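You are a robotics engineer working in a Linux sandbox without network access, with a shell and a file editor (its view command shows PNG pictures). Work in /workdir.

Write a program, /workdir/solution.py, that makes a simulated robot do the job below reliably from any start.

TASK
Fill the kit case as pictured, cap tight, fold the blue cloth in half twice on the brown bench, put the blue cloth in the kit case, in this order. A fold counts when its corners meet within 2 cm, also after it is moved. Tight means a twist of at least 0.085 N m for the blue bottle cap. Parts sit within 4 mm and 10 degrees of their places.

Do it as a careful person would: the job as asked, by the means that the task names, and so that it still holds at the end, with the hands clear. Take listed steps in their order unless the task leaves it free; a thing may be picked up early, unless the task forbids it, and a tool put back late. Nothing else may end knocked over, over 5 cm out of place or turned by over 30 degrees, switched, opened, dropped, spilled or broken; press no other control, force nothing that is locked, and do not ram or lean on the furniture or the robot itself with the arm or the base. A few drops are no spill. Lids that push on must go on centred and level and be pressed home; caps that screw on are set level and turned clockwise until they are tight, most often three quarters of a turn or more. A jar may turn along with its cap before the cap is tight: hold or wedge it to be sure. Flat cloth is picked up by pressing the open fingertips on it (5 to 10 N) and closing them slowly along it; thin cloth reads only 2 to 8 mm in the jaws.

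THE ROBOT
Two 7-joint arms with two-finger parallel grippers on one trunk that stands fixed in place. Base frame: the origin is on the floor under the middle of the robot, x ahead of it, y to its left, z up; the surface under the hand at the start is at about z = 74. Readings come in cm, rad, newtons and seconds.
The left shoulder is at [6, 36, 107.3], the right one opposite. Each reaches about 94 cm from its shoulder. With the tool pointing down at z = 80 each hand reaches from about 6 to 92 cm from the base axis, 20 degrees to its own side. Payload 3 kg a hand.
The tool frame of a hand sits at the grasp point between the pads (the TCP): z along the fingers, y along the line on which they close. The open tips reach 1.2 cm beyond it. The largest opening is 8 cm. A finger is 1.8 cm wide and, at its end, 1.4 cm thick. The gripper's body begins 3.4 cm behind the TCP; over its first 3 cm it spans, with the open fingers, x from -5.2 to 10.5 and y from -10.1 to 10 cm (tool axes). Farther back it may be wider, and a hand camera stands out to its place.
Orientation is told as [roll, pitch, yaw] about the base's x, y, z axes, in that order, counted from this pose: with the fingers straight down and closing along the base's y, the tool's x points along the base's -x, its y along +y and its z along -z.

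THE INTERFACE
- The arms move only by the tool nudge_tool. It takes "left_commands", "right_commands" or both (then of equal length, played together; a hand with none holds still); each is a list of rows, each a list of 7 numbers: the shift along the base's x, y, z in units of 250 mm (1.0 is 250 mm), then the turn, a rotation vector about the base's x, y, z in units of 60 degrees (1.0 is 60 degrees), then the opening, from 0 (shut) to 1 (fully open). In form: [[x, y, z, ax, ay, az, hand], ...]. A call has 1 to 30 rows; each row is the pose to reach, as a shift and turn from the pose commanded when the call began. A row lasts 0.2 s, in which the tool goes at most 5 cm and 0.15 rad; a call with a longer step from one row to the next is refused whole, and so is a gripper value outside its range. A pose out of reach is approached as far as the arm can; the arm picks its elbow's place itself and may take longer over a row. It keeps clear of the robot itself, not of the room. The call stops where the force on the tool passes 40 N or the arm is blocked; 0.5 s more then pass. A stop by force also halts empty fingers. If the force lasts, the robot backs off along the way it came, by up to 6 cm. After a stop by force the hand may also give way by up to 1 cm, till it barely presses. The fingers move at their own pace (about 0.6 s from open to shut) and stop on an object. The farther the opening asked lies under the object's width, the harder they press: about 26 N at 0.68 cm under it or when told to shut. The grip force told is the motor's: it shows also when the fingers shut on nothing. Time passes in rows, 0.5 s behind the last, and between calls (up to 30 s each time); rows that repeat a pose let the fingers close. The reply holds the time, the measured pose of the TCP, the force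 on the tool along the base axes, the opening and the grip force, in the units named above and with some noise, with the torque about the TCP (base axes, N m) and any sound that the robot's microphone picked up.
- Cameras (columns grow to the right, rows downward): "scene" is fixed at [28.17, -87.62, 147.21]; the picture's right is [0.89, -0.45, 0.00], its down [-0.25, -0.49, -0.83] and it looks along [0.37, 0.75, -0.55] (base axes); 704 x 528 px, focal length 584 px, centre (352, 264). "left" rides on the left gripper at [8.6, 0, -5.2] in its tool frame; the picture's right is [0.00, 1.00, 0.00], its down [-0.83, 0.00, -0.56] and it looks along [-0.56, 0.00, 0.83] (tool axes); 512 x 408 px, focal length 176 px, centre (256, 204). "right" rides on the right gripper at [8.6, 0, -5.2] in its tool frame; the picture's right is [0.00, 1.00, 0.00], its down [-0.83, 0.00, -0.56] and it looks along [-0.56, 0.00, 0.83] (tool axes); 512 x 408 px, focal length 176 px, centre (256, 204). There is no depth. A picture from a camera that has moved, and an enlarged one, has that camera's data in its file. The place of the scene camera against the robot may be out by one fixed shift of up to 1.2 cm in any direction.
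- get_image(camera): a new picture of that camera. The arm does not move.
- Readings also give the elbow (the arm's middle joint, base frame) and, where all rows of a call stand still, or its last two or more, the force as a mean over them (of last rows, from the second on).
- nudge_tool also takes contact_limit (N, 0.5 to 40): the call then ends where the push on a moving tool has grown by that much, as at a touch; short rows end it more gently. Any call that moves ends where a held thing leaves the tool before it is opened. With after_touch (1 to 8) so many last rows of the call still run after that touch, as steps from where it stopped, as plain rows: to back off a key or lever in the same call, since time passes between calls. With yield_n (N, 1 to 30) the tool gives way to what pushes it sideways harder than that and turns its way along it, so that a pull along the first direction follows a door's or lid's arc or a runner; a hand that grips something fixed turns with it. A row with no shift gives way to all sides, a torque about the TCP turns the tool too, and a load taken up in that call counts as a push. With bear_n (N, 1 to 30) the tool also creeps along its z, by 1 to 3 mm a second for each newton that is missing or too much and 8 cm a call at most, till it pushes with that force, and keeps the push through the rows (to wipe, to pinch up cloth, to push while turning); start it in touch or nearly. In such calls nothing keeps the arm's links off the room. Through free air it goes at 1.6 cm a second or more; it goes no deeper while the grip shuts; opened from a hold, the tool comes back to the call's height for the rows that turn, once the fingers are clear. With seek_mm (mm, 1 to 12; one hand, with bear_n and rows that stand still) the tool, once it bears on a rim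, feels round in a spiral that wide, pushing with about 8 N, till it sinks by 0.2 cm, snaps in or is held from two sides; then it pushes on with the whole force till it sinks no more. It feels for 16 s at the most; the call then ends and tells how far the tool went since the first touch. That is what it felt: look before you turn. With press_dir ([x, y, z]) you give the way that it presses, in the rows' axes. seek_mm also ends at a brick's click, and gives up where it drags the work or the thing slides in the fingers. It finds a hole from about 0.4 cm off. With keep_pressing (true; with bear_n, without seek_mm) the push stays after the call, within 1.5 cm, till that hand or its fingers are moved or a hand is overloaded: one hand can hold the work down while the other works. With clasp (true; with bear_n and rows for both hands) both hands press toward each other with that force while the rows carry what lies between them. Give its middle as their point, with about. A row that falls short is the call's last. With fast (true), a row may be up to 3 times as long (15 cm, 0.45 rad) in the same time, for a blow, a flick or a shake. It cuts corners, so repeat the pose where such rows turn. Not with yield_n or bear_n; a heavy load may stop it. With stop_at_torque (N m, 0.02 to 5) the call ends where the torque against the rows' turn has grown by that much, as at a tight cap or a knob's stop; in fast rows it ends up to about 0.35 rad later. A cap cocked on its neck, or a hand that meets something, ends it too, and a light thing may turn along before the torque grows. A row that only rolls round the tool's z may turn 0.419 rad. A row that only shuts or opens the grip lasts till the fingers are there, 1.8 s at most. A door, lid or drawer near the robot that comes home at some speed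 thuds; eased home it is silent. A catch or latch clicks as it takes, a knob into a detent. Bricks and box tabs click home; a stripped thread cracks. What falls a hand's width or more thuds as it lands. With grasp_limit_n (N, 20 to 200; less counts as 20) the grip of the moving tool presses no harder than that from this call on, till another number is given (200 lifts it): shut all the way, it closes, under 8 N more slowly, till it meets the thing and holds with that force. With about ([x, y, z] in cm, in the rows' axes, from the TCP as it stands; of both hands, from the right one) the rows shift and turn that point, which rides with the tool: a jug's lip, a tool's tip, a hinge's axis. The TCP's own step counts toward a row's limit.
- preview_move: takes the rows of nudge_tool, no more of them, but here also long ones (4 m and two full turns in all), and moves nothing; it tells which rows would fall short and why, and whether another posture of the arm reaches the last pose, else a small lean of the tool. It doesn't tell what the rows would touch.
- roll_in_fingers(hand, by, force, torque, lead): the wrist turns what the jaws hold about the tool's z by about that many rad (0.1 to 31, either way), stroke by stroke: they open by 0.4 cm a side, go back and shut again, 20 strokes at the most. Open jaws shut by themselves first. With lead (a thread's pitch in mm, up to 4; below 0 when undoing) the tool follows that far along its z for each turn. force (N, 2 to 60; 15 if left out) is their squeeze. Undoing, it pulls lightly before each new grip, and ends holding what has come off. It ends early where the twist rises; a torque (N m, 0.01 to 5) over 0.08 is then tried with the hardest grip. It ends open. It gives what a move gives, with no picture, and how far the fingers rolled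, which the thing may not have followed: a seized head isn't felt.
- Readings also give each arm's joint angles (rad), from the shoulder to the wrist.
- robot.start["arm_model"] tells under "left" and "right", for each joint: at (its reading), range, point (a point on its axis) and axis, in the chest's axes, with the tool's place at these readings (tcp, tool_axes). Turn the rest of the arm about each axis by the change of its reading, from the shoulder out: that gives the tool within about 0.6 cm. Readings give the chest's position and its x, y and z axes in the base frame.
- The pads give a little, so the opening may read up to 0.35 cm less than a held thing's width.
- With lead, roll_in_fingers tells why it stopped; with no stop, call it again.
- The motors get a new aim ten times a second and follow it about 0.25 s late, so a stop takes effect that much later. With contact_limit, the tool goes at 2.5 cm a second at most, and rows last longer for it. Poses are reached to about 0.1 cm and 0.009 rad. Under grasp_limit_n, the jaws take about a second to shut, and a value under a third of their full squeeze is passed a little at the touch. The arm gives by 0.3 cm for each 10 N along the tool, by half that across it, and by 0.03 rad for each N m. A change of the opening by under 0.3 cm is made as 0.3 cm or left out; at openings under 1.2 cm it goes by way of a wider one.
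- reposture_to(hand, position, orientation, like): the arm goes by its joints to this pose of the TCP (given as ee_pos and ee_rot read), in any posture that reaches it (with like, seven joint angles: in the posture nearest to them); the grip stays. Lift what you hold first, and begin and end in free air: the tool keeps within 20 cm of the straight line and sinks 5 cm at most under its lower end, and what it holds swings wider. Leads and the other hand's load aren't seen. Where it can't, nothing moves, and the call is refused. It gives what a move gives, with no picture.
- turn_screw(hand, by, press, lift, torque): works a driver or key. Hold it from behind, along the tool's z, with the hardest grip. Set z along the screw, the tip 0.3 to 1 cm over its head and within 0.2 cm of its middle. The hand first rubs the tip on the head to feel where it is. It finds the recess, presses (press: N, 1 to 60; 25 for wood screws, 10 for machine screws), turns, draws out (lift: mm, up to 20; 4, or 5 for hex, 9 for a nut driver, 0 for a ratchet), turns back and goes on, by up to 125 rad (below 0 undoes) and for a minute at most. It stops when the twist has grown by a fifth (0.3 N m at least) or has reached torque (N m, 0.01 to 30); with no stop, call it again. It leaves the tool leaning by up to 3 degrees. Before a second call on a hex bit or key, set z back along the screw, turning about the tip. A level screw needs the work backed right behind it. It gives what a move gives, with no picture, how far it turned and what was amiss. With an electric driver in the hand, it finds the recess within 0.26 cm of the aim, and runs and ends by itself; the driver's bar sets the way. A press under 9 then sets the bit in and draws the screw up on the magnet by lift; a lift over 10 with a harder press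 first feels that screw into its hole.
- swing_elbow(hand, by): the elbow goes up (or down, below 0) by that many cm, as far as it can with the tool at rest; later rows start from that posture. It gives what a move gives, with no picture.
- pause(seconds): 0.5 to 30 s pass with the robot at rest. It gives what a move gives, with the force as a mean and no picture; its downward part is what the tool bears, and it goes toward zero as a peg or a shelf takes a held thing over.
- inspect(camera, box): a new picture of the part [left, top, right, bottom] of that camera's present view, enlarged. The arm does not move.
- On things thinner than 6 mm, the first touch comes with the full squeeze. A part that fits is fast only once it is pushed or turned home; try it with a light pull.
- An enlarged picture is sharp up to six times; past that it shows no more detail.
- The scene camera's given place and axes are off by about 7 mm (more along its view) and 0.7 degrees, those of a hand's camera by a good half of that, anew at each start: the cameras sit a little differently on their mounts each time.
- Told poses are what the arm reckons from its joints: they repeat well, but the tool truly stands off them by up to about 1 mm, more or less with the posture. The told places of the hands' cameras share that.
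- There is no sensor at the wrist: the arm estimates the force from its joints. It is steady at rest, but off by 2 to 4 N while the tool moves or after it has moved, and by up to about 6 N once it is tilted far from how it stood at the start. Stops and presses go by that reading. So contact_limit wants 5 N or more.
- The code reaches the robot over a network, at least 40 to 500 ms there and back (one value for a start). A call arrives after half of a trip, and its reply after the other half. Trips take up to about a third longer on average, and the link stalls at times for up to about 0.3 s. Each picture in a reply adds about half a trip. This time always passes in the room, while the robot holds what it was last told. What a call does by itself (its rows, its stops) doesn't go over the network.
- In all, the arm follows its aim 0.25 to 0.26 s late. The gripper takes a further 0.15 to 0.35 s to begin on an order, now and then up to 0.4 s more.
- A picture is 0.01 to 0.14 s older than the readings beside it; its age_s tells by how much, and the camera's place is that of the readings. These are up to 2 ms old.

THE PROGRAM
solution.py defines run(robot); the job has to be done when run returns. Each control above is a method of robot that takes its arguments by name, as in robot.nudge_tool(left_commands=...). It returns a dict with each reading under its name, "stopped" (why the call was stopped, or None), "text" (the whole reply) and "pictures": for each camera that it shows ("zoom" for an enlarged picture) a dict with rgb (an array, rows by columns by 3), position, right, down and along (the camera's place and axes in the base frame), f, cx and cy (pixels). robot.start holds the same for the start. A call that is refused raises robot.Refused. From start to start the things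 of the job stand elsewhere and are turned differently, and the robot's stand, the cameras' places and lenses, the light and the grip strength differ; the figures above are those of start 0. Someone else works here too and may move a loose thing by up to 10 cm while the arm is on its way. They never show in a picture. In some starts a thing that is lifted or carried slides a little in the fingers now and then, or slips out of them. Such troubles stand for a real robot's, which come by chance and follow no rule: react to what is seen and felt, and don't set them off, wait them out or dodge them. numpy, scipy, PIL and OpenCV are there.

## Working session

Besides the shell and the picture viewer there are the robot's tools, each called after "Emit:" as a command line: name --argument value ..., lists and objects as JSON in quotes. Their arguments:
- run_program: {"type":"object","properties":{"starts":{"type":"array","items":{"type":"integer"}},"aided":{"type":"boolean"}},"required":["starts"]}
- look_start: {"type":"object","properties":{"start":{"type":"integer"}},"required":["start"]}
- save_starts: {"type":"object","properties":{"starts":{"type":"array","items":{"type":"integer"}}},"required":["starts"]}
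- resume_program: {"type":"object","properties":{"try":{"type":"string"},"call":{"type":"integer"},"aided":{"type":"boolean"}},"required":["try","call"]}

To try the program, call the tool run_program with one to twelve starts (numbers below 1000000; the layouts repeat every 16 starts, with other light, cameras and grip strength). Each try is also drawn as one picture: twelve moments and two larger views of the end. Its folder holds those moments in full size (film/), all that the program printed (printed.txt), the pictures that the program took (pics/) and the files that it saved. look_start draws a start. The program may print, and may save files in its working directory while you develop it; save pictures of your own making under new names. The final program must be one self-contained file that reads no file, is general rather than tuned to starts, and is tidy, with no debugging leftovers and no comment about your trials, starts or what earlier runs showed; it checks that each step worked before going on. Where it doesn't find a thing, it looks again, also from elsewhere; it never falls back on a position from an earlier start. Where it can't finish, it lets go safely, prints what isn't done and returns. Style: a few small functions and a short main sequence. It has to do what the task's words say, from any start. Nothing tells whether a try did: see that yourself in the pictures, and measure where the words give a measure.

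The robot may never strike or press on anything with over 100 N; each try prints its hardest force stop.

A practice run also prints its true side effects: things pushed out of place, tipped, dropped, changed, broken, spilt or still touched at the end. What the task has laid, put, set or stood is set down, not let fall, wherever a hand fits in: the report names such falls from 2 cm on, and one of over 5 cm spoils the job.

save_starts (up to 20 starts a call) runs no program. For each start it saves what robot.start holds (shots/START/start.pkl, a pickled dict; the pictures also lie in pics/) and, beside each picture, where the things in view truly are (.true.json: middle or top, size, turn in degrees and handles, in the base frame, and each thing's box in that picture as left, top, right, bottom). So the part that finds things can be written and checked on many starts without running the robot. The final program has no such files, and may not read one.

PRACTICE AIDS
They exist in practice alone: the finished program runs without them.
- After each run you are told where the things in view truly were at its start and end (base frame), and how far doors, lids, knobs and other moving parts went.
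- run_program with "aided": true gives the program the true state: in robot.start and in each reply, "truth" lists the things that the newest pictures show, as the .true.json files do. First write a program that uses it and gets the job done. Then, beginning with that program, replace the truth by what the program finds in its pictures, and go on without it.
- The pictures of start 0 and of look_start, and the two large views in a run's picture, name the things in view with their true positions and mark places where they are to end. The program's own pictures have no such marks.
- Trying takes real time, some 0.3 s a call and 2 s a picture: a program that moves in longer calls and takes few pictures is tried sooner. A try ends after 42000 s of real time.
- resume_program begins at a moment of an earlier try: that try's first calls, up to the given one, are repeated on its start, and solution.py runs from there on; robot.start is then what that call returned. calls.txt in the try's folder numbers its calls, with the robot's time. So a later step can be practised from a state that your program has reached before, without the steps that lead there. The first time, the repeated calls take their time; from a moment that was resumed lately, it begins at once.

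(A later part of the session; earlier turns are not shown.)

```bash
cd /workdir && cat src/d_kit.py
```

```text
# ---------------------------------------------------------------- finding the parts

PARTS = ("bottle", "cap", "pot", "lid", "brush")
HOLES = {"bottle": (6.5, 1.83), "pot": (-0.5, 2.0), "brush": (-7.0, 0.59)}  # place along the foam strip, radius
# Of each packed part: its hole, and a height over the case's floor at which a colour then shows.
PACKED = {"bottle": ("bottle", 7.2, "white"), "cap": ("bottle", 7.4, "navy"), "pot": ("pot", 4.3, "red"),
          "lid": ("pot", 4.6, "white"), "brush": ("brush", 3.0, "orange")}
REACH = 76.0      # from the shoulder, with the fingers down
LOW = 1.68        # least height of a slanting tool over the bench
MOUTHS = {"bottle": (4.55, 1.72, 0, "white"), "pot": (4.37, 1.7, 0, None)}  # the clearest edge of each in its hole
FEELERS = sorted(((0.07 * i, 0.09 * j) for i in range(-6, 7) for j in (0, 1, -1) if not j or abs(i) < 3),
                 key=lambda feeler: np.hypot(feeler[0], 2.5 * feeler[1]))


def clearance(name):
    """So high a part is carried that it drags on nothing, however far it slides in the fingers."""
    return max(THINGS[name].height - THINGS[name].grip + TIP + 0.4, 1.9)


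def box_gap(points, centre, yaw, back, front, half):
    """Signed distances from a rectangle that stands at centre and is turned by yaw."""
    along, across = (points - centre) @ way(yaw), (points - centre) @ way(yaw + 90)
    out = np.array([np.maximum(-back - along, along - front), abs(across) - half])
    return np.linalg.norm(np.maximum(out, 0), axis=0) + np.minimum(out.max(0), 0)


class Bench:
    """What has been seen on the bench."""

    def __init__(self, rig):
        self.rig = rig
        self.foam = None                 # latest sighting of the case's foam strip
        self.loose = dict.fromkeys(PARTS)  # places of the parts that are not yet in the case
        self.stand = None                # place of the brush's block
        self.blocked = []                # (place, yaw) with which the hand met something
        self.tall = np.empty((0, 3))     # points covered by the leaflet and other big pale things
        self.bare = np.empty((0, 3))     # points with bare bench all around

    def find_case(self):
        for x, y in ((46, -32), (62, -32), (32, -32), (46, -12), (46, -50), (54, -25)):
            self.rig.travel("right", at((x, y), 104), 0, 8)
            self.foam = spot(self.rig.look("right"), "foam")
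            if self.foam:
                return
        raise Failed("the kit case is not in sight")

    def measure_case(self):
        """Look at the foam strip from straight above."""
        self.rig.choose("right")
        for _ in range(4):
            before = self.foam
            self.rig.travel("right", at(before.place + 8 * way(before.yaw), 92), before.yaw, 8)
            self.foam = spot(self.rig.look("right"), "foam", before.place)
            if not self.foam:
                self.find_case()
            elif gap(self.foam.place, before.place) < 1:
                return
        raise Failed("the holes in the case cannot be made out")

    def hole(self, name):
        """The middle of the part's hole, on the case's floor."""
        return at(self.foam.place + HOLES[name][0] * way(self.foam.yaw + 90), FLOOR)

    def packed(self):
        return {name: self.hole(name) for name in HOLES if name not in self.loose}

    def shows_packed(self, name):
        (hole, height, colour), view = PACKED[name], self.foam.view
        return np.mean(view.sample(view.masks[colour], self.hole(hole) + lathe((height, 0.3))) == 1) > 0.6

    def survey(self, hand, x, y):
        """Look down from a point given relative to the foam strip, and note what is there."""
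        self.rig.travel(hand, within_reach(hand, at(self.foam.place + (x, y, 0), 104)), 0, 8)
        view, found = self.rig.look(hand), {}
        for name in self.loose:
            taken = [*found.values(), *self.packed().values()]
            fresh = [s for s in sightings(view, name) if all(gap(s.place, p) > 2.5 for p in taken)]
            if fresh:
                found[name] = min(fresh, key=lambda s: s.error).place
        self.loose.update(found)
        if hand == "left":
            grid = np.stack(np.meshgrid(np.arange(15, 100.0), np.arange(-10, 70.0), BENCH, indexing="ij"), -1)[:, :, 0]
            pale = np.uint8(view.sample(abs(view.warm) < 0.25, grid) == 1)
            brown = np.uint8(view.sample(view.brown, grid) == 1)
            self.tall = np.r_[self.tall, grid[cv2.morphologyEx(pale, cv2.MORPH_OPEN, np.ones((9, 9))) > 0]]
            self.bare = np.r_[self.bare, grid[cv2.erode(brown, np.ones((7, 7)), borderValue=0) > 0]]
        return found

    def search(self, name):
        for hand, x, y in (("left", -12, 58), ("left", 6, 58), ("left", -19, 42), ("left", -5, 36), ("left", -3, 72),
                           ("left", 14, 48), ("right", -14, 28), ("right", -12, 0), ("right", 2, 14), ("right", 2, -12)):
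            self.rig.choose(hand)
            if name in self.survey(hand, x, y):
                return self.loose[name]
        raise Failed(f"the {name} is not in sight")

    def obstacles(self, name):
        """(points, radius, height) of everything but the named part."""
        things = [(p, THINGS[k].width / 2, THINGS[k].height + 0.5) for k, p in {**self.loose, **self.packed()}.items()
                  if k != name and p is not None]
        case = posed(np.array([(x, y, 0.0) for x in np.linspace(-22, 1.5, 9) for y in np.linspace(-9, 9, 7)]),
                     self.foam.place, self.foam.yaw)
        return things + [(self.stand, 3.2, 2.5), (case, 2.3, RIM - BENCH), (self.tall, 0, 30)]

    def room(self, name, place, yaw):
        """The least gap between a hand that holds the part here and the things around."""
        thing, gaps = THINGS[name], [2.5]
        for points, radius, height in self.obstacles(name):
            boxes = [(1.2, 1.2, thing.width / 2 + 3.4)] * (height > thing.grip - 1.5)
            boxes += [(3.5, 3.5, 10.1), (10.5, 0, 3)] * (height > thing.grip + 3)
            gaps += [np.min(box_gap(points, place, yaw, *box), initial=9) - radius for box in boxes]
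        return min(gaps)

    def best_yaw(self, hand, name, place):
        liked = azimuth(hand, place) + 20
        return max(liked + np.arange(-105, 121, 15), key=lambda yaw: self.room(name, place, yaw) - abs(yaw - liked) / 200
                   - 3 * sum(gap(p, place) < 2 and abs(y - yaw) < 20 for p, y in self.blocked))

    def free_place(self, name, hands, margin, reach=REACH):
        """A bare spot that these hands reach, if possible with this margin to things and to the bench's edge."""
        spots = np.unique(self.bare, axis=0)
        if not len(spots):
            raise Failed(f"there is no room to set the {name} down")
        free = [cdist(spots, np.atleast_2d(points)).min(1, initial=99) - radius for points, radius, _ in self.obstacles(name)]
        merit = np.min(free, 0).clip(max=margin) + 0.2 * (spots[:, 0] - spots[:, 0].min()).clip(max=9)
        for hand in hands:
            away = np.linalg.norm((spots - shoulder(hand))[:, :2], axis=1)
            merit -= 5 * (away - reach + 1).clip(0) + (REACH + 29 - reach - away).clip(0) + away / 100
        return spots[merit.argmax()]

    def route(self, name, start, goal, yaws, free):
        """A way for the carried part's foot, as points and yaws: around other things rather than over them."""
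        thing, routes, obstacles = THINGS[name], [], self.obstacles(name)[:-1]
        count, front = 3 + int(gap(start, goal) / 2 + abs(yaws[1] - yaws[0]) / 60), self.foam.place[0] - 24
        yaws, along = np.linspace(*yaws, count), np.linspace(0, 1, count)
        for share, aside in product((0.2, 0.4), (0, 5, -5, 10, -10, 15, -15)):
            points = start + np.outer(along, goal - start)
            points += np.outer(np.interp(along, (0, share, 1), (0, aside, 0)), way(bearing(goal - start) + 90))
            heights = np.full(count, free)
            for (k, point), (others, radius, height) in product(enumerate(points), obstacles):
                for box, need in (((3.5, 3.5, thing.width / 2 + 3), height + (free if height <= 3 else 1.9)),
                                  ((5, 5, 12), height - thing.grip - 2.4), ((12, 0, 5), height - thing.grip - 2.4)):
                    if need > heights[k] and box_gap(others, point, yaws[k], *box).min() < radius:
                        heights[k] = need
            astray = abs(points[:, 0] - points[:, 0].clip(min(front, start[0], goal[0]), max(start[0], goal[0]))).max()
            points[:, 2] = [BENCH + (heights - 1.5 * abs(np.arange(count) - k)).max() for k in range(count)]
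            routes.append((points[:, 2].sum() + 0.3 * abs(aside) + 50 * astray, points))
        return [points for _, points in sorted(routes, key=lambda route: route[0])], yaws

    def locate(self, hand, name):
        """Hover over the part and measure it; gives the sighting and the yaw to take it with, or None."""
        place, level, yaw = self.loose[name], BENCH, self.best_yaw(hand, name, self.loose[name])
        middle, swings = place + 0.6 * THINGS[name].height * Z, [0, -70, 70]
        for _ in range(6):
            if name == "brush" and gap(place, self.stand) < 2:
                level = BENCH + 0.5
            least = azimuth(hand, place) - 90
            self.rig.travel(hand, within_reach(hand, at(middle + 3 * way(yaw), HOVER)), np.clip(yaw + swings[0], least, least + 240), 8)
            view = self.rig.look(hand, middle, 12 if swings[0] else 8)
            seen = spot(view, name, place, level)
            if not seen:
                swings.pop(0)
                if swings:
                    continue
                break
            self.loose[name], moved, place = seen.place, gap(seen.place, place), seen.place
            middle = place + 0.6 * THINGS[name].height * (way(seen.yaw) if seen.lying else Z)
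            yaw = least + (seen.yaw - least) % 180 if seen.lying else self.best_yaw(hand, name, place)
            if moved < 1.5:
                on_cloth = np.mean(view.sample(view.masks["blue"], place + lathe((0, 3))) == 1) > 0.4
                return seen._replace(place=place + 0.15 * on_cloth * Z), yaw
        self.loose[name] = None
        return None


# ---------------------------------------------------------------- handling the parts

def keep(rig, hand, name):
    if not 0.4 * THINGS[name].width < rig.width(hand) < THINGS[name].width + 0.45 or "left the tool" in (rig.state["stopped"] or ""):
        raise Slipped(f"the {name} is not in the fingers")


def lower(rig, hand, z):
    """Go straight down to z or till something is touched; gives the height reached."""
    rig.go(hand, at(rig.aim[hand][0], z), step=0.25, contact_limit=6)
    return rig.pose(hand)[0][2]


def grasp(bench, hand, name, seen, yaw):
    """Shut the fingers on the part; gives its foot relative to the tool, in tool axes."""
    rig, thing = bench.rig, THINGS[name]
    goal = seen.place + (thing.grip * way(seen.yaw) + max(thing.width / 2, 1.35) * Z if seen.lying else thing.grip * Z)
    rig.travel(hand, at(goal, HOVER - 2), yaw, thing.width + 2)
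    if rig.go(hand, goal + 0.2 * Z, contact_limit=8):
        bench.blocked.append((seen.place, yaw))
        raise Slipped(f"the hand cannot get at the {name}")
    rig.settle(hand, goal, facing(yaw))
    rig.go(hand, opening=0)
    keep(rig, hand, name)
    position, rotation = rig.pose(hand)
    return rotation.inv().apply(seen.place - position) * (1, 0, 1)


def carry(bench, hand, name, foot, place, yaw, free):
    """Carry the held part, with this much free under it, till its foot is over the place."""
    rig, goal = bench.rig, place - facing(yaw).apply(foot) + free * Z
    start = rig.aim[hand][0]
    routes, yaws = bench.route(name, start, goal, (rig.yaw(hand), yaw), free)
    reached = [gap(p, shoulder(hand)) for p in (start, goal)]
    points = min(routes, key=lambda route: not all(min(32, *reached) - 0.1 < gap(p, shoulder(hand)) < max(REACH, *reached) + 0.1 for p in route))
    points = points + foot[2] * Z
    lift = [(p, None, 0) for p in (start + 0.4 * Z, at(start, max(points[0, 2], start[2] + 0.4)))]
    stopped = rig.move({hand: lift + [(p, facing(y), 0) for p, y in zip(points[1:], yaws[1:])]}, step=2.6)
    keep(rig, hand, name)
    if "force" in stopped:
        raise Slipped(f"the way of the {name} is blocked")
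    rig.settle(hand, goal, facing(yaw))
    keep(rig, hand, name)


def check_hold(rig, hand, name, foot):
    """Look at the held part; gives the picture, the way from the tool to the part's foot, and its tilt if it shows."""
    position, rotation = rig.pose(hand)
    view = rig.look(hand, position - 2.5 * Z, 8)
    seen, tilt = see_held(view, name, position, position + rotation.apply(foot))
    return view, seen - position, tilt


def unload(rig, hand):
    """Draw back from a press till the hand barely touches."""
    rig.go(hand, rig.aim[hand][0] + 0.033 * max(rig.state[hand + "_contact_force"][2], 0) * Z)
    rig.sync(hand)


def let_go(rig, hand, name):
    """Open gently, back out along the fingers and rise."""
    width = THINGS[name].width
    rig.move({hand: [(None, None, width + more) for more in (-0.2, 0.3, 0.8, 1.5, 2)]})
    rig.sync(hand)
    clear = rig.aim[hand][0] - 5 * rig.aim[hand][1].apply(Z)
    rig.move({hand: [(clear, None, None), (at(clear, HOVER), None, None)]}, step=2)


def set_down(bench, hand, name, foot):
    """Stand the held part on a free spot that both hands reach, righting it if it has swung in the fingers."""
    rig, place = bench.rig, bench.free_place(name, SIDE, 8)
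    yaw = bench.best_yaw(hand, name, place)
    carry(bench, hand, name, foot, place, yaw, clearance(name))
    _, down, tilt = check_hold(rig, hand, name, foot)
    righting = pitch(way(yaw), np.clip(tilt, -25, 25) if tilt and abs(tilt) > 3.5 and name in HOLES else 0)
    goal = place - righting.apply(down)
    rig.go(hand, goal + 0.8 * Z, righting * facing(yaw), step=1)
    lower(rig, hand, goal[2] - 0.1)
    keep(rig, hand, name)
    let_go(rig, hand, name)
    bench.loose[name] = place


def quarter_turn(rig, hand, name, grip, yaw, toward, rest):
    """Take the part aslant and swing it so that its side toward the yaw (1) or away from it (-1) comes up."""
    first, sweep = 51 if toward > 0 else -32, np.interp(rest, (LOW, 2.4), (83, 90))
    level, slant, swung = (pitch(way(yaw), angle) * facing(yaw) for angle in (0, first, first - toward * sweep))
    rig.go(hand, opening=THINGS[name].width + 0.8, rows=3, hold=1)
    rig.move({hand: [(rig.aim[hand][0] + 0.2 * Z, level, None), (grip + 0.2 * Z, level, None), (None, slant, None)]}, step=1)
    rig.settle(hand, grip, slant)
    rig.go(hand, opening=0)
    rig.move({hand: [(grip + Z, slant, 0), (at(grip, BENCH + rest + 1.2), level, 0), (None, swung, 0)]}, step=1.5)
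    keep(rig, hand, name)
    rig.go(hand, at(grip, BENCH + max(rest - 0.4 * (rest > 3), LOW)), step=0.12, contact_limit=6)


def stand_up(bench, hand, name, seen, yaw):
    """Lay a fallen part in a clear spot and swing it upright, by way of its side if it is upside down."""
    rig, thing = bench.rig, THINGS[name]
    place, below = bench.free_place(name, [hand], 14, reach=64), grasp(bench, hand, name, seen, yaw) * Z
    toward = np.sign(way(yaw) @ way(seen.yaw)) if seen.lying else 1
    yaw, axis = azimuth(hand, place) - 90, max(thing.width / 2, LOW)
    carry(bench, hand, name, below, place, yaw, 2.5)
    lower(rig, hand, BENCH + below[2])
    if not seen.lying:
        high = max(thing.height / 2, LOW)
        quarter_turn(rig, hand, name, place + high * Z, yaw, 1, max(thing.width / 2 + 0.2, LOW))
        place = place + (high - thing.height + thing.grip) * way(yaw)
    quarter_turn(rig, hand, name, place + axis * Z, yaw, toward, max(thing.grip, LOW))
    let_go(rig, hand, name)
    bench.loose[name] = place


def fetch(bench, name):
    """Get the part upright into the right hand; gives its foot in tool axes."""
    fallen = False
    for _ in range(8):
        place = bench.search(name) if bench.loose[name] is None else bench.loose[name]
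        reach = REACH + 4 * (gap(place, shoulder("left")) < 31)
        use_left = gap(place, shoulder("right")) > reach or fallen and 31 < gap(place, shoulder("left")) < REACH - 6
        hand = "left" if use_left else "right"
        bench.rig.choose(hand)
        seen, yaw = bench.locate(hand, name) or (None, None)
        if seen is None:
            continue
        askew = seen.lying or upside_down(name, seen)
        if askew and (use_left or fallen):
            stand_up(bench, hand, name, seen, yaw)
        elif use_left:
            set_down(bench, hand, name, grasp(bench, hand, name, seen, yaw))
        elif not askew and gap(seen.place, shoulder(hand)) < reach + 1:
            return grasp(bench, hand, name, seen, yaw)
        fallen = askew and not (use_left or fallen)
    raise Failed(f"the {name} could not be picked up")


def seat(bench, name, foot, base, edge, height, depth):
    """Set the held part into or onto the thing with this edge, feeling around at this height till it sinks by depth."""
    rig, yaw = bench.rig, bench.foam.yaw + 90
    carry(bench, "right", name, foot, base + height * Z, yaw, clearance(name))
    for feelers in (FEELERS[:7], FEELERS):
        view, down, tilt = check_hold(rig, "right", name, foot)
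        base, clearly = see_seat(view, [edge], base)
        if tilt is None or abs(tilt) > (5 if name in HOLES else 12) or clearly < 0.25:
            break
        middle = base + height * Z - down
        for along, across in feelers:
            point = middle + along * way(yaw) + across * way(yaw + 90) + 0.5 * Z
            if rig.go("right", point, facing(yaw), contact_limit=8):
                break
            rig.settle("right", point, facing(yaw))
            reached = lower(rig, "right", middle[2] - depth - 0.5)
            keep(rig, "right", name)
            if reached < middle[2] - 0.6 * depth:
                return True
            rig.go("right", point)
        rig.go("right", rig.aim["right"][0] + 1.5 * Z)
    return False


def insert(bench, name, foot):
    """Stand the bottle, the pot or the brush in its hole."""
    depth = BENCH + THINGS["foam"].height - FLOOR
    return seat(bench, name, foot, bench.hole(name), (depth, HOLES[name][1], 0, None), depth, depth)


def put_on(bench, name, foot, depth):
    """Set the cap on the bottle or the lid on the pot."""
    jar = PACKED[name][0]
    return seat(bench, name, foot, bench.hole(jar), MOUTHS[jar], THINGS[jar].height, depth)


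def tight(rig):
    """Does the pressed cap resist a short turn with well over the twist asked for?"""
    return "torque" in rig.go("right", None, spin(Z, -6) * rig.aim["right"][1], rows=3, bear_n=22, stop_at_torque=0.13)


def screw_on(bench, name, foot):
    """Turn the cap home in strokes, pressing down so that the bottle does not turn along."""
    rig = bench.rig
    if not put_on(bench, name, foot, 0.9):
        return False
    start = at(rig.pose("right")[0], FLOOR + THINGS["bottle"].height + 0.4)
    for stroke in range(7):
        if stroke:
            rig.move({"right": [(None, facing(yaw), 4) for yaw in (35, 140)]}, turn=0.145)
            rig.settle("right", start - min(0.15 * stroke, 0.4) * Z, facing(140))
            rig.go("right", opening=0)
        rig.move({"right": [(None, None, 0)] * 4 + [(None, facing(yaw), 0) for yaw in (35, -70)]}, turn=0.145, bear_n=20)
        keep(rig, "right", name)
        done = stroke >= 2 and tight(rig) and tight(rig)
        unload(rig, "right")
        if done:
            return True
        rig.go("right", opening=4)
    raise Failed("the cap is not tight")


def press_on(bench, name, foot):
    """Press the lid onto the pot till it clicks."""
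    rig = bench.rig
    rig.sounds = ""
    if not put_on(bench, name, foot, 0.55):
        return False
    for force in (28, 30):
        if "snap" not in rig.sounds and "click" not in rig.sounds:
            rig.go("right", rows=12, bear_n=force)
            unload(rig, "right")
    return "snap" in rig.sounds or "click" in rig.sounds


def pack(bench, name, put_home):
    """Fetch a part and put it home; after a slip, find it again and start over."""
    for _ in range(8):
        try:
            foot = fetch(bench, name)
            if put_home(bench, name, foot):
                let_go(bench.rig, "right", name)
                bench.loose[name] = None
            else:
                set_down(bench, "right", name, foot)
        except Slipped as trouble:
            print(f"Trying again: {trouble}.")
            bench.rig.withdraw()
            bench.loose[name] = None
        bench.measure_case()
        if bench.shows_packed(name):
            del bench.loose[name]
            return
    raise Failed(f"the {name} is not in its place")


def look_around(rig):
    """Find the case and the parts, and true up both hand cameras on them."""
    bench = Bench(rig)
    rig.park("left")
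    for _ in range(3):
        bench.find_case()
        if rig.calibrate("right", "foam", bench.foam.place, ((-90, 4, 100), (-90, 1, 90), (0, 8, 91), (90, 1, 90), (90, 4, 100))):
            break
    bench.measure_case()
    rig.park("right")
    for _ in range(3):
        bench.survey("left", 6, 58)
        if rig.calibrate("left", "pot", bench.search("pot"), ((-45, -3, 97), (-90, 1, 91), (0, -6, 91), (90, 1, 91), (0, 6, 91))):
            break
    bench.stand = bench.search("brush")
    for name in PARTS:
        if bench.loose[name] is None:
            bench.search(name)
    return bench


def fill_case(bench):
    for name, finish in zip(PARTS, (insert, screw_on, insert, press_on, insert)):
        pack(bench, name, finish)
```

```bash
cd /workdir && cat src/e_cloth.py src/z_main.py; cat dev/b.sh dev/k.sh dev/h2.py
```

```text
# ---------------------------------------------------------------- the cloth

CLOTH = 30.3  # length of its sides
# For so many layers: the jaws' opening, how deep they press, and how high the cloth's edge lies.
PINCHES = {1: (4.5, 0, 0.1), 2: (5, 0.12, 0.3), 4: (8, 0.2, 0.8)}
P = dict(s2=8, ahead=5.0, skew=-2.3, side=0.6, more=0.6, H3=2, lean3=12, far=1.0)


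def area(rim):
    return cv2.contourArea(np.float32(rim[:, :2]))


def cloth_rim(bench, hand, target=None, height=0.1):
    """Points along the cloth's outline as this hand sees it now, taken to lie at this height over the bench."""
    view = bench.rig.look(hand, target, 9)
    mask = cv2.morphologyEx(np.uint8(view.masks["blue"] & (view.warm < -0.25)), cv2.MORPH_OPEN, np.ones((3, 3)))
    contours = cv2.findContours(mask, cv2.RETR_EXTERNAL, cv2.CHAIN_APPROX_NONE)[0]
    rims = [view.point(contour[:, 0] + 0.5, BENCH + height) for contour in contours]
    rims = [rim for rim in rims if area(rim) > 20 and rim[:, 0].mean() > bench.foam.place[0] - 30]
    if not rims:
        raise Slipped("the cloth is not in sight")
    return max(rims, key=area)


def corner(rim, angle):
    """Where the outermost edges meet at the corner that points along way(angle)."""
    depth = rim @ way(angle)
    near = rim[depth > depth.max() - 3]
    return at(sum(way(a) * (near @ way(a)).max() for a in (angle - 45, angle + 45)), BENCH)


def edge(rim, near, inward):
    """Where a finger that comes along this line first meets the cloth."""
    met = rim[abs((rim - near) @ np.cross(Z, inward)) < 1.3]
    if not len(met):
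        raise Slipped("the cloth is not where it was")
    return near + inward * ((met - near) @ inward).min()


Patch = namedtuple("Patch", "middle yaw size rim")


def survey_cloth(bench, near, z, height=0.1):
    """Look down on the cloth from the height z; gives the rectangle around it."""
    bench.rig.choose("right")
    bench.rig.travel("right", within_reach("right", at(near + (9 - (z - BENCH) / 4) * X, z)), 0, 8)
    rim = cloth_rim(bench, "right", height=height)
    middle, _, angle = cv2.minAreaRect(np.float32(rim[:, :2]))
    yaw = (angle + 45) % 90 - 45
    return Patch(at(middle, BENCH), yaw, np.array([np.ptp(rim @ way(yaw + a)) for a in (0, 90)]), rim)


def tips(point, height, rotation, opening=0):
    """The waypoint that has the fingertips at this height over the point."""
    return at(point, BENCH + height) - TIP * rotation.apply(Z), rotation, opening


def touch(rig, hand, point, rotation, opening):
    """Set the fingertips down lightly; gives the tool's height."""
    rig.move({hand: [(at(point, BENCH + height), rotation, opening) for height in (7.5, 6.5)]})
    rig.go(hand, at(point, BENCH + 2), contact_limit=10)
    rig.go(hand, at(point, BENCH + 0.7), step=0.1, contact_limit=5)
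    if rig.pose(hand)[0][2] > BENCH + 2.2 or gap(rig.pose(hand)[0], point) > 0.7:
        raise Slipped("the fingers cannot get at the cloth")
    return rig.pose(hand)[0][2]


def pinch(rig, hand, outside, inward, rotation, span, depth):
    """One finger pins the cloth while the other sweeps the edge up against it; gives the pinned point."""
    pin, opening = outside + span * inward, span
    z = touch(rig, hand, pin - span / 2 * inward, rotation, span) - depth
    for ease in np.arange(0, 0.2, 0.025):
        closing = [(at(pin - w / 2 * inward, z + ease), rotation, w) for w in np.linspace(opening, 0, 2 + int(2 * opening))]
        if not rig.move({hand: closing}, hold=3, contact_limit=14 + 40 * depth):
            break
        opening = rig.width(hand)
    rig.go(hand, at(pin, z + depth + 0.3), rotation, 0, hold=2)
    return pin


def catch(bench, hand, near, aim, inward, rotation, layers):
    """Look closely at the cloth and pinch it where aim(rim) says; after a miss, press a little deeper."""
    rig, (span, depth, height) = bench.rig, PINCHES[layers]
    for deeper in (0, 0.04, 0.08, 0.12):
        rig.travel(hand, at(near + 2 * inward, 86), bearing(rotation.apply(-X)), span)
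        outside = aim(cloth_rim(bench, hand, near, height))
        if gap(outside, near) > 3.5:
            raise Slipped("the cloth is not where it was")
        pin = pinch(rig, hand, outside, inward, rotation, span, depth + deeper)
        if holds_cloth(rig, hand, max(layers, 2)):
            return pin
        rig.go(hand, *tips(pin - span / 2 * inward, 1, rotation, span), rows=3, hold=2)
    raise Slipped("the fingers do not catch the cloth")


def holds_cloth(rig, hand, layers):
    return rig.width(hand) > 0.06 * layers + 0.04


def keep_cloth(rig, hand, layers):
    if not holds_cloth(rig, hand, layers):
        raise Slipped("the cloth is not in the fingers")


def find_flat_cloth(bench):
    """Find the spread cloth, and slide it away from the robot if its near corners are out of the hands' reach."""
    rig, near = bench.rig, bench.foam.place + (-8, 30, 0)
    for shift in (0 * X, 0 * X, 0 * X, 12 * Y, 10 * X, -12 * Y):
        try:
            cloth = survey_cloth(bench, near + shift, 106)
        except Slipped:
            continue
        near, moved = cloth.middle, gap(cloth.middle, near + shift)
        if abs(cloth.size - CLOTH).max() > 4 or moved > 2:
            continue
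        if all(gap(corner(cloth.rim, cloth.yaw + 135 * k), shoulder(hand)) > 27 for hand, k in SIDE.items()):
            return cloth
        spot, rotation = near + 11 * way(cloth.yaw), facing(cloth.yaw)
        rig.travel("right", at(spot, HOVER), cloth.yaw)
        rig.go("right", at(spot + 8 * X, touch(rig, "right", spot, rotation, 8) - 0.1), step=0.5, contact_limit=20)
    raise Failed("the cloth does not lie spread within reach")


def fold_toward_robot(bench):
    """Lift the cloth by its near corners, lay its lower half down and bring the upper half back over it."""
    rig, cloth = bench.rig, find_flat_cloth(bench)
    u, v, pins = way(cloth.yaw), way(cloth.yaw + 90), {}
    for hand, k in reversed(SIDE.items()):
        def aim(rim):
            return corner(rim, cloth.yaw + 135 * k) - 0.5 * u - 2.5 * k * v
        pins[hand] = catch(bench, hand, aim(cloth.rim), aim, u, pitch(u, -0.5) * facing(cloth.yaw - 90 * k), 1)

    def both(points, opening=0, **options):
        rig.move({hand: [tips(middle + k * half * way(yaw + 90), height, pitch(way(yaw), lean) * facing(yaw - 90 * k), opening)
                         for middle, height, yaw, lean in points] for hand, k in SIDE.items()}, **options)

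    start, half, drop = sum(pins.values()) / 2, gap(*pins.values()) / 2, CLOTH - 3
    foot = at((max(bench.foam.place[0] - 24, 28), bench.foam.place[1] + 30.5), BENCH)
    both([(start, 3, cloth.yaw, 0), (start + 4 * u, 15, cloth.yaw, 0), (start + 4 * u, drop + 1.5, cloth.yaw, 0),
          (foot, drop + 1.5, 0, 0)], step=2.5, hold=3)
    both([(foot + 2 * X, drop, 0, 0), (foot + 11 * X, drop - 4, 0, 0), (foot + 24 * X, drop - 17, 0, 0), (foot + 16 * X, 8, 0, 10)], step=2)
    lower = [corner(cloth_rim(bench, hand, foot + 2 * X + k * CLOTH / 2 * Y), 135 * k) for hand, k in SIDE.items()]
    yaw = bearing(lower[0] - lower[1]) - 90 + P['skew']
    end, u = sum(lower) / 2 + P['ahead'] * way(yaw) + P['side'] * Y, way(yaw)
    both([(end + 3 * u, 5.2, yaw, 30), (end, 3.2, yaw, 30)], step=1.5)
    both([(end - 3 * u, 3.2, yaw, 30)], 6, rows=2, hold=2)
    both([(end - 3 * u, 14, yaw, 0)], 6, step=2)
    return [corner(cloth_rim(bench, hand, near + 3 * u, 0.3), yaw - P['skew'] + 135 * SIDE[hand]) for hand, near in zip(SIDE, lower)]


def fold_leftward(bench, ends):
    """Take both layers at the right end and turn them over onto the left end."""
    rig, v = bench.rig, unit(ends[0] - ends[1])
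    u = np.cross(v, Z)
    hinge, near, rotation = sum(ends) / 2 + P['s2'] * u, ends[1] + P['s2'] * u, facing(bearing(u))
    rig.choose("left")
    pin = catch(bench, "left", near, lambda rim: edge(rim, near, v) - 0.4 * v, v, pitch(v, -1.5) * rotation, 2)
    radius = gap(pin, hinge) - 0.5

    def swing(centre, *stages):
        rig.move({"left": [tips(centre - radius * way(angle)[0] * v, 0.45 + radius * way(angle)[1], pitch(v, lean) * rotation)
                           for angle, lean in stages]}, step=1.5)

    swing(hinge, (15, -10), (30, -25), (50, -35), (70, -35), (90, -30))
    swing(hinge + P['more'] * v, (110, -20), (130, -10), (150, 0), (165, 5), (176, 10))
    end = rig.aim["left"][0]
    rig.go("left", end + 2 * v + 0.2 * Z, rotation, 4, rows=4, hold=2)
    rig.move({"left": [tips(end + out * v, height, rotation, 4) for out, height in ((4, 1.2), (4, 4), (0, 11))]}, step=1.2)
    return survey_cloth(bench, hinge + CLOTH / 4 * v, 94, 0.5)


def pat(rig, point, yaw, level):
    rig.move({"right": [tips(point, level + height, facing(yaw), 1.5) for height in (7, 5, 4, 3, 2, 1.3, 0.8, 0.5, 0.35)]}, hold=3)


def stow(bench, bundle):
    """Take the bundle at its last crease, trail its loose edges over the rim and lay it on the case's floor."""
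    rig, u, v = bench.rig, way(bundle.yaw), way(bundle.yaw + 90)
    near = corner(bundle.rim, bundle.yaw + 135) + CLOTH / 4 * u - CLOTH / 2 * v
    pin = catch(bench, "right", near, lambda rim: edge(rim, near, v) - 0.3 * v, v, facing(bundle.yaw), 4)
    yaw = bench.foam.yaw
    home, rotation, trail = bench.foam.place - 13.35 * way(yaw), facing(yaw), way(yaw + 90)
    end = home + spin(Z, yaw - bundle.yaw).apply(pin - bundle.middle) - P['far'] * trail
    rig.move({"right": [tips(pin, 3, facing(bundle.yaw)), tips(pin + 2.5 * v, 11.5, facing(bundle.yaw)),
                        tips(end + 16.5 * trail, 11.5, rotation)]}, step=1.5)
    keep_cloth(rig, "right", 4)
    H = P['H3'] + 0.4; rotation2 = pitch(trail, P['lean3']) * rotation
    rig.move({"right": [tips(end + 12.5 * trail, 6, rotation), tips(end + 5 * trail, 5, rotation),
                        tips(end + trail, H + 0.6, rotation2), tips(end, H, rotation2)]}, step=1.2)
    rig.go("right", *tips(end - 3 * trail, H, rotation2, 7), rows=4, hold=2)
    rig.go("right", *tips(end - 3 * trail, 12, rotation, 7), step=1.5)
    return survey_cloth(bench, home, 94, 0.9)


def run(robot):
    rig = Rig(robot)
    try:
        bench = look_around(rig)
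        fill_case(bench)
        bundle = fold_leftward(bench, fold_toward_robot(bench))
        pat(rig, corner(bundle.rim, bundle.yaw + 135) - 2.8 * way(bundle.yaw + 135), 0, 0)
        stow(bench, survey_cloth(bench, bundle.middle, 94, 0.5))
    except (Failed, robot.Refused) as reason:
        print("Not done:", reason)
    rig.withdraw()
cd /workdir/src; cat a_head.py b_see.py c_rig.py d_kit.py e_cloth.py z_main.py ../dev/dbg.py ../dev/dbc.py $(for f in "$@"; do echo ../dev/$f.py; done) > ../solution.py; python3 -m py_compile ../solution.py
cd /workdir; for d in $(ls -d runs/$1_* | sort -t t -k3 -n); do echo "== ${d##*start} seats $(grep -i '  seat' $d/log.txt | awk '{printf "%s ", $5}') shut $(grep '  shut' $d/log.txt | awk '{printf "%s ", $NF}')"; grep -vE '  shut|  seat|locate.*\] -?[0-9]* $' $d/log.txt | grep -E "${2:-.}" | cut -d' ' -f2- | cut -c1-${3:-140}; done

FLIP = set()
_ud = upside_down
def upside_down(name, seen):
    v, t = seen.view, THINGS[name]
    print('  ud #%d' % RIG[0].robot.n, name, seen.lying, '%.2f' % seen.error, _ud(name, seen), TRUTH[name]['tilt'], np.array([np.median(v.sample(v.light, seen.place + lathe((t.height, k * t.width)))) for k in (.05, .15, .25, .35, .4, .43, .46, .48)]))
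    return TRUTH[name]['tilt'] > 150
def run(robot):
    rig = Rig(robot); bench = look_around(rig)
    for name in ('cap', 'lid', 'pot'):
        try:
            h = 'left'; rig.choose(h); seen, yaw = bench.locate(h, name); upside_down(name, seen)
            stand_up(bench, h, name, seen, yaw)
            seen, yaw = bench.locate(h, name); upside_down(name, seen)
            p = seen.place; yaw = azimuth(h, p) - 90; t = THINGS[name]
            rig.travel(h, p + t.grip * Z + .3 * Z, yaw, t.width + 2)
            quarter_turn(rig, h, name, p + max(t.height / 2, LOW) * Z, yaw, 1, max(t.width / 2 + 0.2, LOW)); let_go(rig, h, name)
            for k in range(3):
                seen, yaw = bench.locate(h, name)
                if not (upside_down(name, seen) or seen.lying): break
                stand_up(bench, h, name, seen, yaw)
        except (Failed, TypeError) as e: print('FAILED', e, tstate(name)); rig.withdraw()
```

```bash
cd /workdir && cat dev/dbg.py dev/dbc.py dev/v.py dev/h0.py dev/pp.py dev/grid.py dev/o5.py dev/off.py; ls runs/066*; sh dev/k.sh 066; tail -20 runs/066*11/printed.txt
```

```text
import os, builtins, functools
_log = open('log.txt', 'w'); TRUTH = {}; RIG = []
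import re; VAR = int((re.findall(r'start(\d+)', os.getcwd()) or [0])[-1])//16
np.set_printoptions(precision=2, suppress=True, linewidth=200)
def print(*a): builtins.print('%.0f' % RIG[0].state['clock'] if RIG else '', *a, file=_log, flush=True)
def _note(r):
    for t in r.get('truth') or []:
        if 'centre' in t and t['name'] != 'brush block': TRUTH[t['name'].split()[-1]] = t
class Spy:
    def __init__(s, robot): s.r = robot; s.start = robot.start; s.Refused = robot.Refused; s.n = 0; _note(robot.start)
    def __getattr__(s, name):
        def call(**kw):
            r = getattr(s.r, name)(**kw); _note(r); s.n += 1
            st = r.get('stopped') or ''
            if st and 'as much as was asked' not in st and 'torque grew' not in st: print('STOP #%d' % s.n, st[:130])
            for l in r['text'].split('\n'):
                if l.startswith('heard') or 'out of reach' in l or 'seek_mm' in kw and ('felt' in l or 'sank' in l or 'seek' in l): print('  #%d' % s.n, l[:170])
            return r
        return call
_init = Rig.__init__
def _i(s, robot): _init(s, Spy(robot)); RIG.append(s)
Rig.__init__ = _i
def wrap(owner, name, after=None, before=None):
    f = getattr(owner, name) if owner else globals()[name]
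    def g(*a, **k):
        if before: before(*a)
        r = f(*a, **k)
        if after: after(r, *a)
        return r
    setattr(owner, name, g) if owner else globals().__setitem__(name, g)
def terr(n, p): return (p[:2]-TRUTH[n]['centre'][:2]) if n in TRUTH else p[:2]
def tstate(n): return '%s %s tilt %s yaw %s' % (n, TRUTH[n]['centre'], TRUTH[n]['tilt'], TRUTH[n]['yaw']) if n in TRUTH else n
HELD = {}
wrap(Rig, 'calibrate', lambda r, s, h, *a: r or print('CAL FAILED', h))
wrap(Bench, 'search', lambda r, s, n: TRUTH and np.abs(terr(n, r)).max() > 1 and print('search #%d' % s.rig.robot.n, n, terr(n, r)))
wrap(Bench, 'locate', lambda r, s, h, n: print('locate #%d' % s.rig.robot.n, h, n, *(('NONE', tstate(n)) if r is None else (terr(n, r[0].place), int(r[1]), 'LYING %.0f' % r[0].yaw if r[0].lying else ''))))
def _hold(r, rig, h, n, foot):
    p, R = rig.pose(h); d = R.inv().apply(r[1]) - foot
    if r[2] is None or abs(r[2]) > 3.5 or abs(d).max() > 0.29: print('  HOLD #%d' % rig.robot.n, n, d, r[2], *(('true', R.inv().apply(TRUTH[n]['centre']-p)+THINGS[n].height/2*Z-foot, TRUTH[n]['tilt']) if TRUTH else ()))
wrap(None, 'check_hold', _hold)
LOW = []; SEEN = []
wrap(None, 'lower', lambda r, *a: LOW.append(r))
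wrap(None, 'see_seat', lambda r, v, e, p: SEEN.append('%s %.2f' % ((r[0]-p)[:2], r[1])))
wrap(None, 'seat', lambda r, b, n, *a: print('  seat' if r and len(LOW) < 4 else '  SEAT', n, r, len(LOW), np.array(LOW[-3:]), SEEN[-1]), lambda *a: LOW.clear())
wrap(None, 'tight', lambda r, rig: r or print('  tight', r, rig.pose('right')[0]))
wrap(Bench, 'shows_packed', lambda r, s, n: r or print('  NOT PACKED', tstate(n)))
def _j(r, s, h):
    j = np.array(s.state[h + '_joint angles'])
    if max(abs(j[2]), abs(j[4])) > 0.7 and not np.allclose(HELD.get(h, 0), j, atol=.25): print('  JOINTS #%d' % s.robot.n, h, j); HELD[h] = j


def OC(): return np.array(TRUTH['cloth']['own_corners'])
def S2(tag, r=None):
    if 'cloth' not in TRUTH: return print(tag, r and r.size.round(1))
    t = TRUTH['cloth']; c = OC()[[3, 0, 1, 2]]; d = c[1:]-c[0]
    print(tag, 'x', *['%4.1f' % v for v in d[:, 0]], ' y', *['%4.1f' % v for v in d[:, 1]], ' z', *['%3.1f' % v for v in d[:, 2]], 'top %.1f' % (t['top_z']-74), r and r.size.round(1), 'SP %.1f' % cdist(c, c).max())
wrap(None, 'pinch', lambda r, rig, h, *a: print('  shut #%d' % rig.robot.n, h, rig.width(h)))
wrap(None, 'fold_toward_robot', lambda r, b: TRUTH and print('f1err', (OC()[0]-OC()[3]).round(1), (OC()[1]-OC()[2]).round(1)))
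wrap(None, 'fold_leftward', lambda r, *a: S2('fold2', r))
wrap(None, 'stow', lambda r, *a: S2('case ', r))

VS = [dict(s2=6.5), dict(s2=5.5)]
def run(robot):
    rig = Rig(robot); bench = look_around(rig)
    v = VS[VAR % len(VS)]; P.update(v); print('variant', v)
    try:
        b = fold_leftward(bench, fold_toward_robot(bench))
        pat(rig, corner(b.rim, b.yaw + 135) - 2.8 * way(b.yaw + 135), 0, 0); b = survey_cloth(bench, b.middle, 94, 0.5); S2('  pat', b)
        b = stow(bench, b)
    except Failed as e: print('FAILED', e)

def _resume_init(s, robot):
    s.robot = Spy(robot); s.state = robot.start if 'left_ee_pos' in robot.start else s.robot.pause(seconds=0.5)
    s.aim = {hand: (*s.pose(hand), 8.0) for hand in SIDE}; s.sounds = ""
    s.mount = {hand: np.zeros(6) for hand in SIDE}; RIG.append(s)
    s.grey = {hand: np.median(s.robot.get_image(camera=hand)["pictures"][hand]["rgb"][-20:-4, 150:360], (0, 1)) for hand in SIDE}
Rig.__init__ = _resume_init
def feel(rig, h, d):
    p, R = rig.pose(h); s = rig.state
    return 'w %.2f z %.2f tilt %.1f F %.1f Fd %.1f M %.2f' % (rig.width(h), p[2], np.degrees(R.apply(Z) @ d), s[h+'_contact_force'][2], s[h+'_contact_force'] @ d, s[h+'_moment'] @ np.cross(Z, d))
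def jaws(rig, h, half=5): rig.look(h, rig.pose(h)[0] + 0.3 * rig.pose(h)[1].apply(Z), half)
import sys,glob,cv2,numpy as np
W=int(sys.argv[1]); cols=1600//W; ims=[]
for a in sys.argv[2:]:
    r,k=a.split(':')
    d=glob.glob(f'/workdir/runs/{r.replace("_","_start")}')[0]
    for i in k.split(','):
        if i[0]=='f': f=sorted(glob.glob(d+'/film/*.png')+glob.glob(d+'/film/*.jpg'))[int(i[1:])]
        else:
            calls=[l.split() for l in open(d+'/calls.txt')]; n=sum(1 for c in calls if int(c[0])<=int(i) and c[-1] in('inspect','get_image'))
            f=[f for f in sorted(glob.glob(d+'/pics/*.png'),key=lambda f:int(f.split('/')[-1].split('_')[0])) if '/000_' not in f][n-1]
        im=cv2.resize(cv2.imread(f),(W,W*4//5),interpolation=cv2.INTER_AREA); cv2.putText(im,r+':'+i,(3,14),0,.5,(0,255,255),1); ims.append(im)
cols=min(cols,len(ims))
while len(ims)%cols: ims.append(ims[0]*0)
cv2.imwrite('/workdir/tmp/a.png',np.vstack([np.hstack(ims[i:i+cols]) for i in range(0,len(ims),cols)]))
import cv2,glob,numpy as np,sys
run,idx=sys.argv[1],[int(i) for i in sys.argv[2].split(',')]
cols=int(sys.argv[3]); W=1800//cols
S=sys.argv[4:] or sorted((d.split('start')[-1] for d in glob.glob(f'/workdir/runs/{run}_*')),key=int)
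ims=[]
for s in S:
    fs=sorted(glob.glob(f'/workdir/runs/{run}_start{s}/pics/*.png'),key=lambda f:int(f.split('/')[-1].split('_')[0]))
    for i in idx:
        im=cv2.resize(cv2.imread(fs[i]),(W,W*4//5),interpolation=cv2.INTER_AREA); cv2.putText(im,str(s),(3,16),0,.6,(0,255,255),2); ims.append(im)
while len(ims)%cols: ims.append(ims[0]*0)
cv2.imwrite('/workdir/tmp/a.png',np.vstack([np.hstack(ims[i:i+cols]) for i in range(0,len(ims),cols)]))
from off import *
ims=[]
for a in sys.argv[2:]:
    r,name,ks=a.split(':'); fs,grey=pics(r)
    for k in ks.split(','):
        h='left' if k[-1]=='l' else 'right'; k=int(k.rstrip('l')); f=fs[max(n for n in fs if n<=k)]; p=load(f); v=View(p,grey[h],np.zeros(6)); im=p['rgb'][...,::-1].copy()
        col=THINGS[name].colour; out=[]
        cv2.drawContours(im,cv2.findContours(np.uint8(v.masks[col]),cv2.RETR_LIST,cv2.CHAIN_APPROX_NONE)[0],-1,(0,255,0),1)
        for o in v.outlines(col):
            s=fit(v,name,o)
            if s and s.error<.4: out.append('%s %.2f %s'%(s.place[:2].round(1),s.error,plausible(name,s))); cv2.polylines(im,[np.int32(o)],1,(0,0,255),1)
        b=v.masks['blue']&(v.warm<-.25)
        print(r,k,out,'cloth purple',np.percentile(v.purple[b],[5,50,90]),'light',np.percentile(v.light[b],[5,50]),'warm',np.percentile(v.warm[b],[5,95]))
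        ims.append(im)
        if sys.argv[1]=='p': ims.append(cv2.applyColorMap(np.uint8(np.clip(128+400*v.purple,0,255)),cv2.COLORMAP_JET))
sheet(ims,4,420)
import glob,json,sys,os
_src=''.join(open('/workdir/src/'+f).read() for f in ('a_head.py','b_see.py','c_rig.py','d_kit.py','e_cloth.py'))
exec(_src)
np.set_printoptions(precision=2,suppress=True,linewidth=200)
def load(f):
    p=json.load(open(f[:-4]+'.json')); p['rgb']=cv2.imread(f)[...,::-1]; p['file']=f; return p
def pics(d):
    d='/workdir/runs/'+d.replace('_','_start')
    calls=[l.split() for l in open(d+'/calls.txt')]; ns=[int(c[0]) for c in calls if c[-1] in('inspect','get_image')]
    fs=[f for f in sorted(glob.glob(d+'/pics/*.png'),key=lambda f:int(f.split('/')[-1].split('_')[0])) if '/000_' not in f]
    grey={h:neutral(cv2.imread(d+f'/pics/000_{h}.png')[...,::-1]) for h in SIDE}
    return dict(zip(ns,fs)),grey
def mount_of(fs,grey):
    seen=[spot(View(load(f),grey['right'],np.zeros(6)),'foam') for f in list(fs.values())[1:6]]
    return solve_mount('foam',[s for s in seen if s])[0]
def sheet(ims,cols,W=400):
    ims=[cv2.resize(i,(W,W*4//5),interpolation=cv2.INTER_AREA) for i in ims]
    while len(ims)%cols: ims.append(ims[0]*0)
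    cv2.imwrite('/workdir/tmp/a.png',np.vstack([np.hstack(ims[i:i+cols]) for i in range(0,len(ims),cols)]))
runs/066_start11:
calls.txt
film
film.png
log.txt
pics
printed.txt
solution.py

runs/066_start13:
calls.txt
film
film.png
log.txt
pics
printed.txt
solution.py

runs/066_start224:
calls.txt
film
film.png
log.txt
pics
printed.txt
solution.py
== 11 seats  shut 
  ud #36 cap False 0.02 False 0 [0.75 0.74 0.75 0.75 0.76 0.76 0.75 0.71]
FAILED '>' not supported between instances of 'list' and 'float' cap [47.8, 33.0, 74.8] tilt 0 yaw 84.0
  ud #44 lid False 0.02 False 0 [2.12 2.13 2.15 2.17 2.18 2.19 2.18 2.18]
FAILED '>' not supported between instances of 'list' and 'float' lid [54.4, 28.4, 74.5] tilt 0 yaw -67.0
  ud #55 pot False 0.03 False 0 [1.78 1.77 1.78 1.77 1.75 0.74 0.63 0.58]
FAILED '>' not supported between instances of 'list' and 'float' pot [34.4, 24.6, 76.2] tilt 0 yaw -80.0
== 13 seats  shut 
  ud #41 cap False 0.02 False 0 [0.74 0.74 0.74 0.74 0.74 0.75 0.74 0.71]
FAILED '>' not supported between instances of 'list' and 'float' cap [47.2, 21.2, 74.8] tilt 0 yaw 39.0
  ud #50 lid False 0.01 False 0 [2.29 2.29 2.29 2.29 2.29 2.29 2.29 2.29]
FAILED the lid is not in the fingers lid [74.2, 35.7, 74.5] tilt 0 yaw 175.0
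  ud #61 pot False 0.02 False 0 [2.01 2.01 2.01 2.01 2.02 0.9  0.77 0.71]
FAILED '>' not supported between instances of 'list' and 'float' pot [53.9, 23.8, 76.2] tilt 0 yaw -136.0
== 224 seats  shut 
search #33 brush [1.11 0.05]
  ud #35 cap False 0.01 False 0 [0.72 0.73 0.73 0.73 0.73 0.74 0.73 0.69]
FAILED '>' not supported between instances of 'list' and 'float' cap [42.2, 31.1, 74.8] tilt 0 yaw 29.0
  ud #47 lid False 0.01 False 0 [2.26 2.27 2.27 2.29 2.29 2.29 2.29 2.29]
FAILED '>' not supported between instances of 'list' and 'float' lid [52.5, 33.2, 74.5] tilt 0 yaw 79.0
  ud #57 pot False 0.01 False 0 [1.77 1.77 1.76 1.76 1.76 0.72 0.67 0.64]
FAILED '>' not supported between instances of 'list' and 'float' pot [42.6, 40.7, 76.2] tilt 0 yaw 57.0
```

```bash
cd /workdir && sed -i 's/\bLOW\b/LOWS/g' dev/dbg.py && sh dev/b.sh h2 && echo ok
```

```text
ok
```

Emit:
run_program --starts '[11,13,224]' --aided true

```text
start 11: the program ran to its end; ended at 476 s after 262 calls; force stops 0; side effects: none; picture: runs/067_start11/film.png
truly, at the start (base frame, cm): silver dip bottle middle [42.0, 29.3, 77.6], turned -95.0 degrees; red polish pot middle [34.4, 24.6, 76.1], turned -80.0 degrees; round brush middle [64.6, 17.7, 79.2], turned 72.0 degrees; blue bottle cap middle [47.8, 33.0, 74.8], turned 84.0 degrees; white pot lid middle [54.4, 28.5, 74.5], turned -67.0 degrees; blue cloth middle [46.6, -3.7, 74.0], its own corners [[29.9, 10.9, 74.1], [32.0, -19.3, 74.1], [62.3, -17.8, 74.1], [60.2, 12.4, 74.1]], 100% lying open; brown bench top [59.0, -2.0, 74.0], turned -90.0 degrees; kit case top [41.0, -32.0, 74.4], turned -90.0 degrees; care kit leaflet middle [78.2, -11.0, 87.3], turned -97.0 degrees; brush block middle [64.6, 17.7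, 75.2], turned -108.0 degrees; kit case middle [44.0, -32.0, 75.5], turned -90.0 degrees
truly, at the end (base frame, cm): silver dip bottle middle [42.0, 29.3, 77.6], turned -95.0 degrees; red polish pot middle [48.0, 14.9, 76.1], turned -31.0 degrees; round brush middle [64.6, 17.7, 79.2], turned 72.0 degrees; blue bottle cap middle [46.4, 43.2, 74.8], turned 44.0 degrees; white pot lid middle [62.7, 38.4, 74.5], turned -161.0 degrees; blue cloth middle [46.6, -3.7, 74.0], its own corners [[29.9, 10.9, 74.1], [32.0, -19.3, 74.1], [62.3, -17.8, 74.1], [60.2, 12.4, 74.1]], 100% lying open; brown bench top [59.0, -2.0, 74.0], turned -90.0 degrees; kit case top [41.0, -32.0, 74.4], turned -90.0 degrees; brush block middle [64.6, 17.7, 75.2], turned -108.0 degrees; kit case middle [44.0, -32.0, 75.5], turned -90.0 degrees; care kit leaflet middle [78.2, -11.0, 87.3], turned -97.0 degrees

start 13: the program ran to its end; ended at 449 s after 236 calls; force stops 0; side effects: none; picture: runs/067_start13/film.png
truly, at the start (base frame, cm): silver dip bottle middle [49.0, 33.3, 77.6], turned 43.0 degrees; red polish pot middle [53.9, 23.8, 76.1], turned -135.0 degrees; round brush middle [63.9, 19.2, 79.2], turned 95.0 degrees; blue bottle cap middle [47.2, 21.2, 74.8], turned 39.0 degrees; white pot lid middle [64.6, 34.8, 74.5], turned 169.0 degrees; blue cloth middle [57.0, -3.2, 74.0], its own corners [[39.2, 10.1, 74.1], [43.6, -19.8, 74.1], [73.7, -16.0, 74.1], [69.4, 13.9, 74.1]], 100% lying open; brown bench top [69.0, -2.0, 74.0], turned -90.0 degrees; kit case top [51.0, -32.0, 74.4], turned -90.0 degrees; kit case middle [54.0, -32.0, 75.5], turned -90.0 degrees; brush block middle [63.9, 19.2, 75.2], turned -85.0 degrees
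truly, at the end (base frame, cm):

start 224: the program ran to its end; ended at 357 s after 188 calls; force stops 0; side effects: none; picture: runs/067_start224/film.png
truly, at the start (base frame, cm): silver dip bottle middle [71.6, 45.4, 77.6], turned 162.0 degrees; red polish pot middle [42.6, 40.7, 76.1], turned 57.0 degrees; round brush middle [70.7, 36.9, 79.2], turned 89.0 degrees; blue bottle cap middle [42.3, 31.1, 74.8], turned 29.0 degrees; white pot lid middle [52.5, 33.1, 74.5], turned 79.0 degrees; blue cloth middle [51.8, 6.5, 74.0], its own corners [[35.5, 21.6, 74.1], [36.8, -8.7, 74.1], [67.1, -8.0, 74.1], [65.9, 22.3, 74.1]], 100% lying open; brown bench top [64.0, 8.0, 74.0], turned -90.0 degrees; kit case top [46.0, -22.0, 74.4], turned -90.0 degrees; kit case middle [49.0, -22.0, 75.5], turned -90.0 degrees; brush block middle [70.7, 36.9, 75.2], turned -91.0 degrees; care kit leaflet middle [84.4, -3.9, 87.3], turned -85.0 degrees
truly, at the end (base frame, cm): silver dip bottle middle [71.6, 45.4, 77.6], turned 162.0 degrees; red polish pot middle [35.8, 42.3, 76.1], turned 57.0 degrees; round brush middle [70.7, 36.9, 79.2], turned 89.0 degrees; blue bottle cap middle [41.9, 56.5, 74.8], turned -122.0 degrees; white pot lid middle [46.6, 26.5, 74.5], turned -11.0 degrees; blue cloth middle [51.8, 6.5, 74.0], its own corners [[35.5, 21.6, 74.1], [36.8, -8.7, 74.1], [67.1, -8.0, 74.1], [65.9, 22.3, 74.1]], 100% lying open; brown bench top [64.0, 8.0, 74.0], turned -90.0 degrees; kit case top [46.0, -22.0, 74.4], turned -90.0 degrees; brush block middle [70.7, 36.9, 75.2], turned -91.0 degrees
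```

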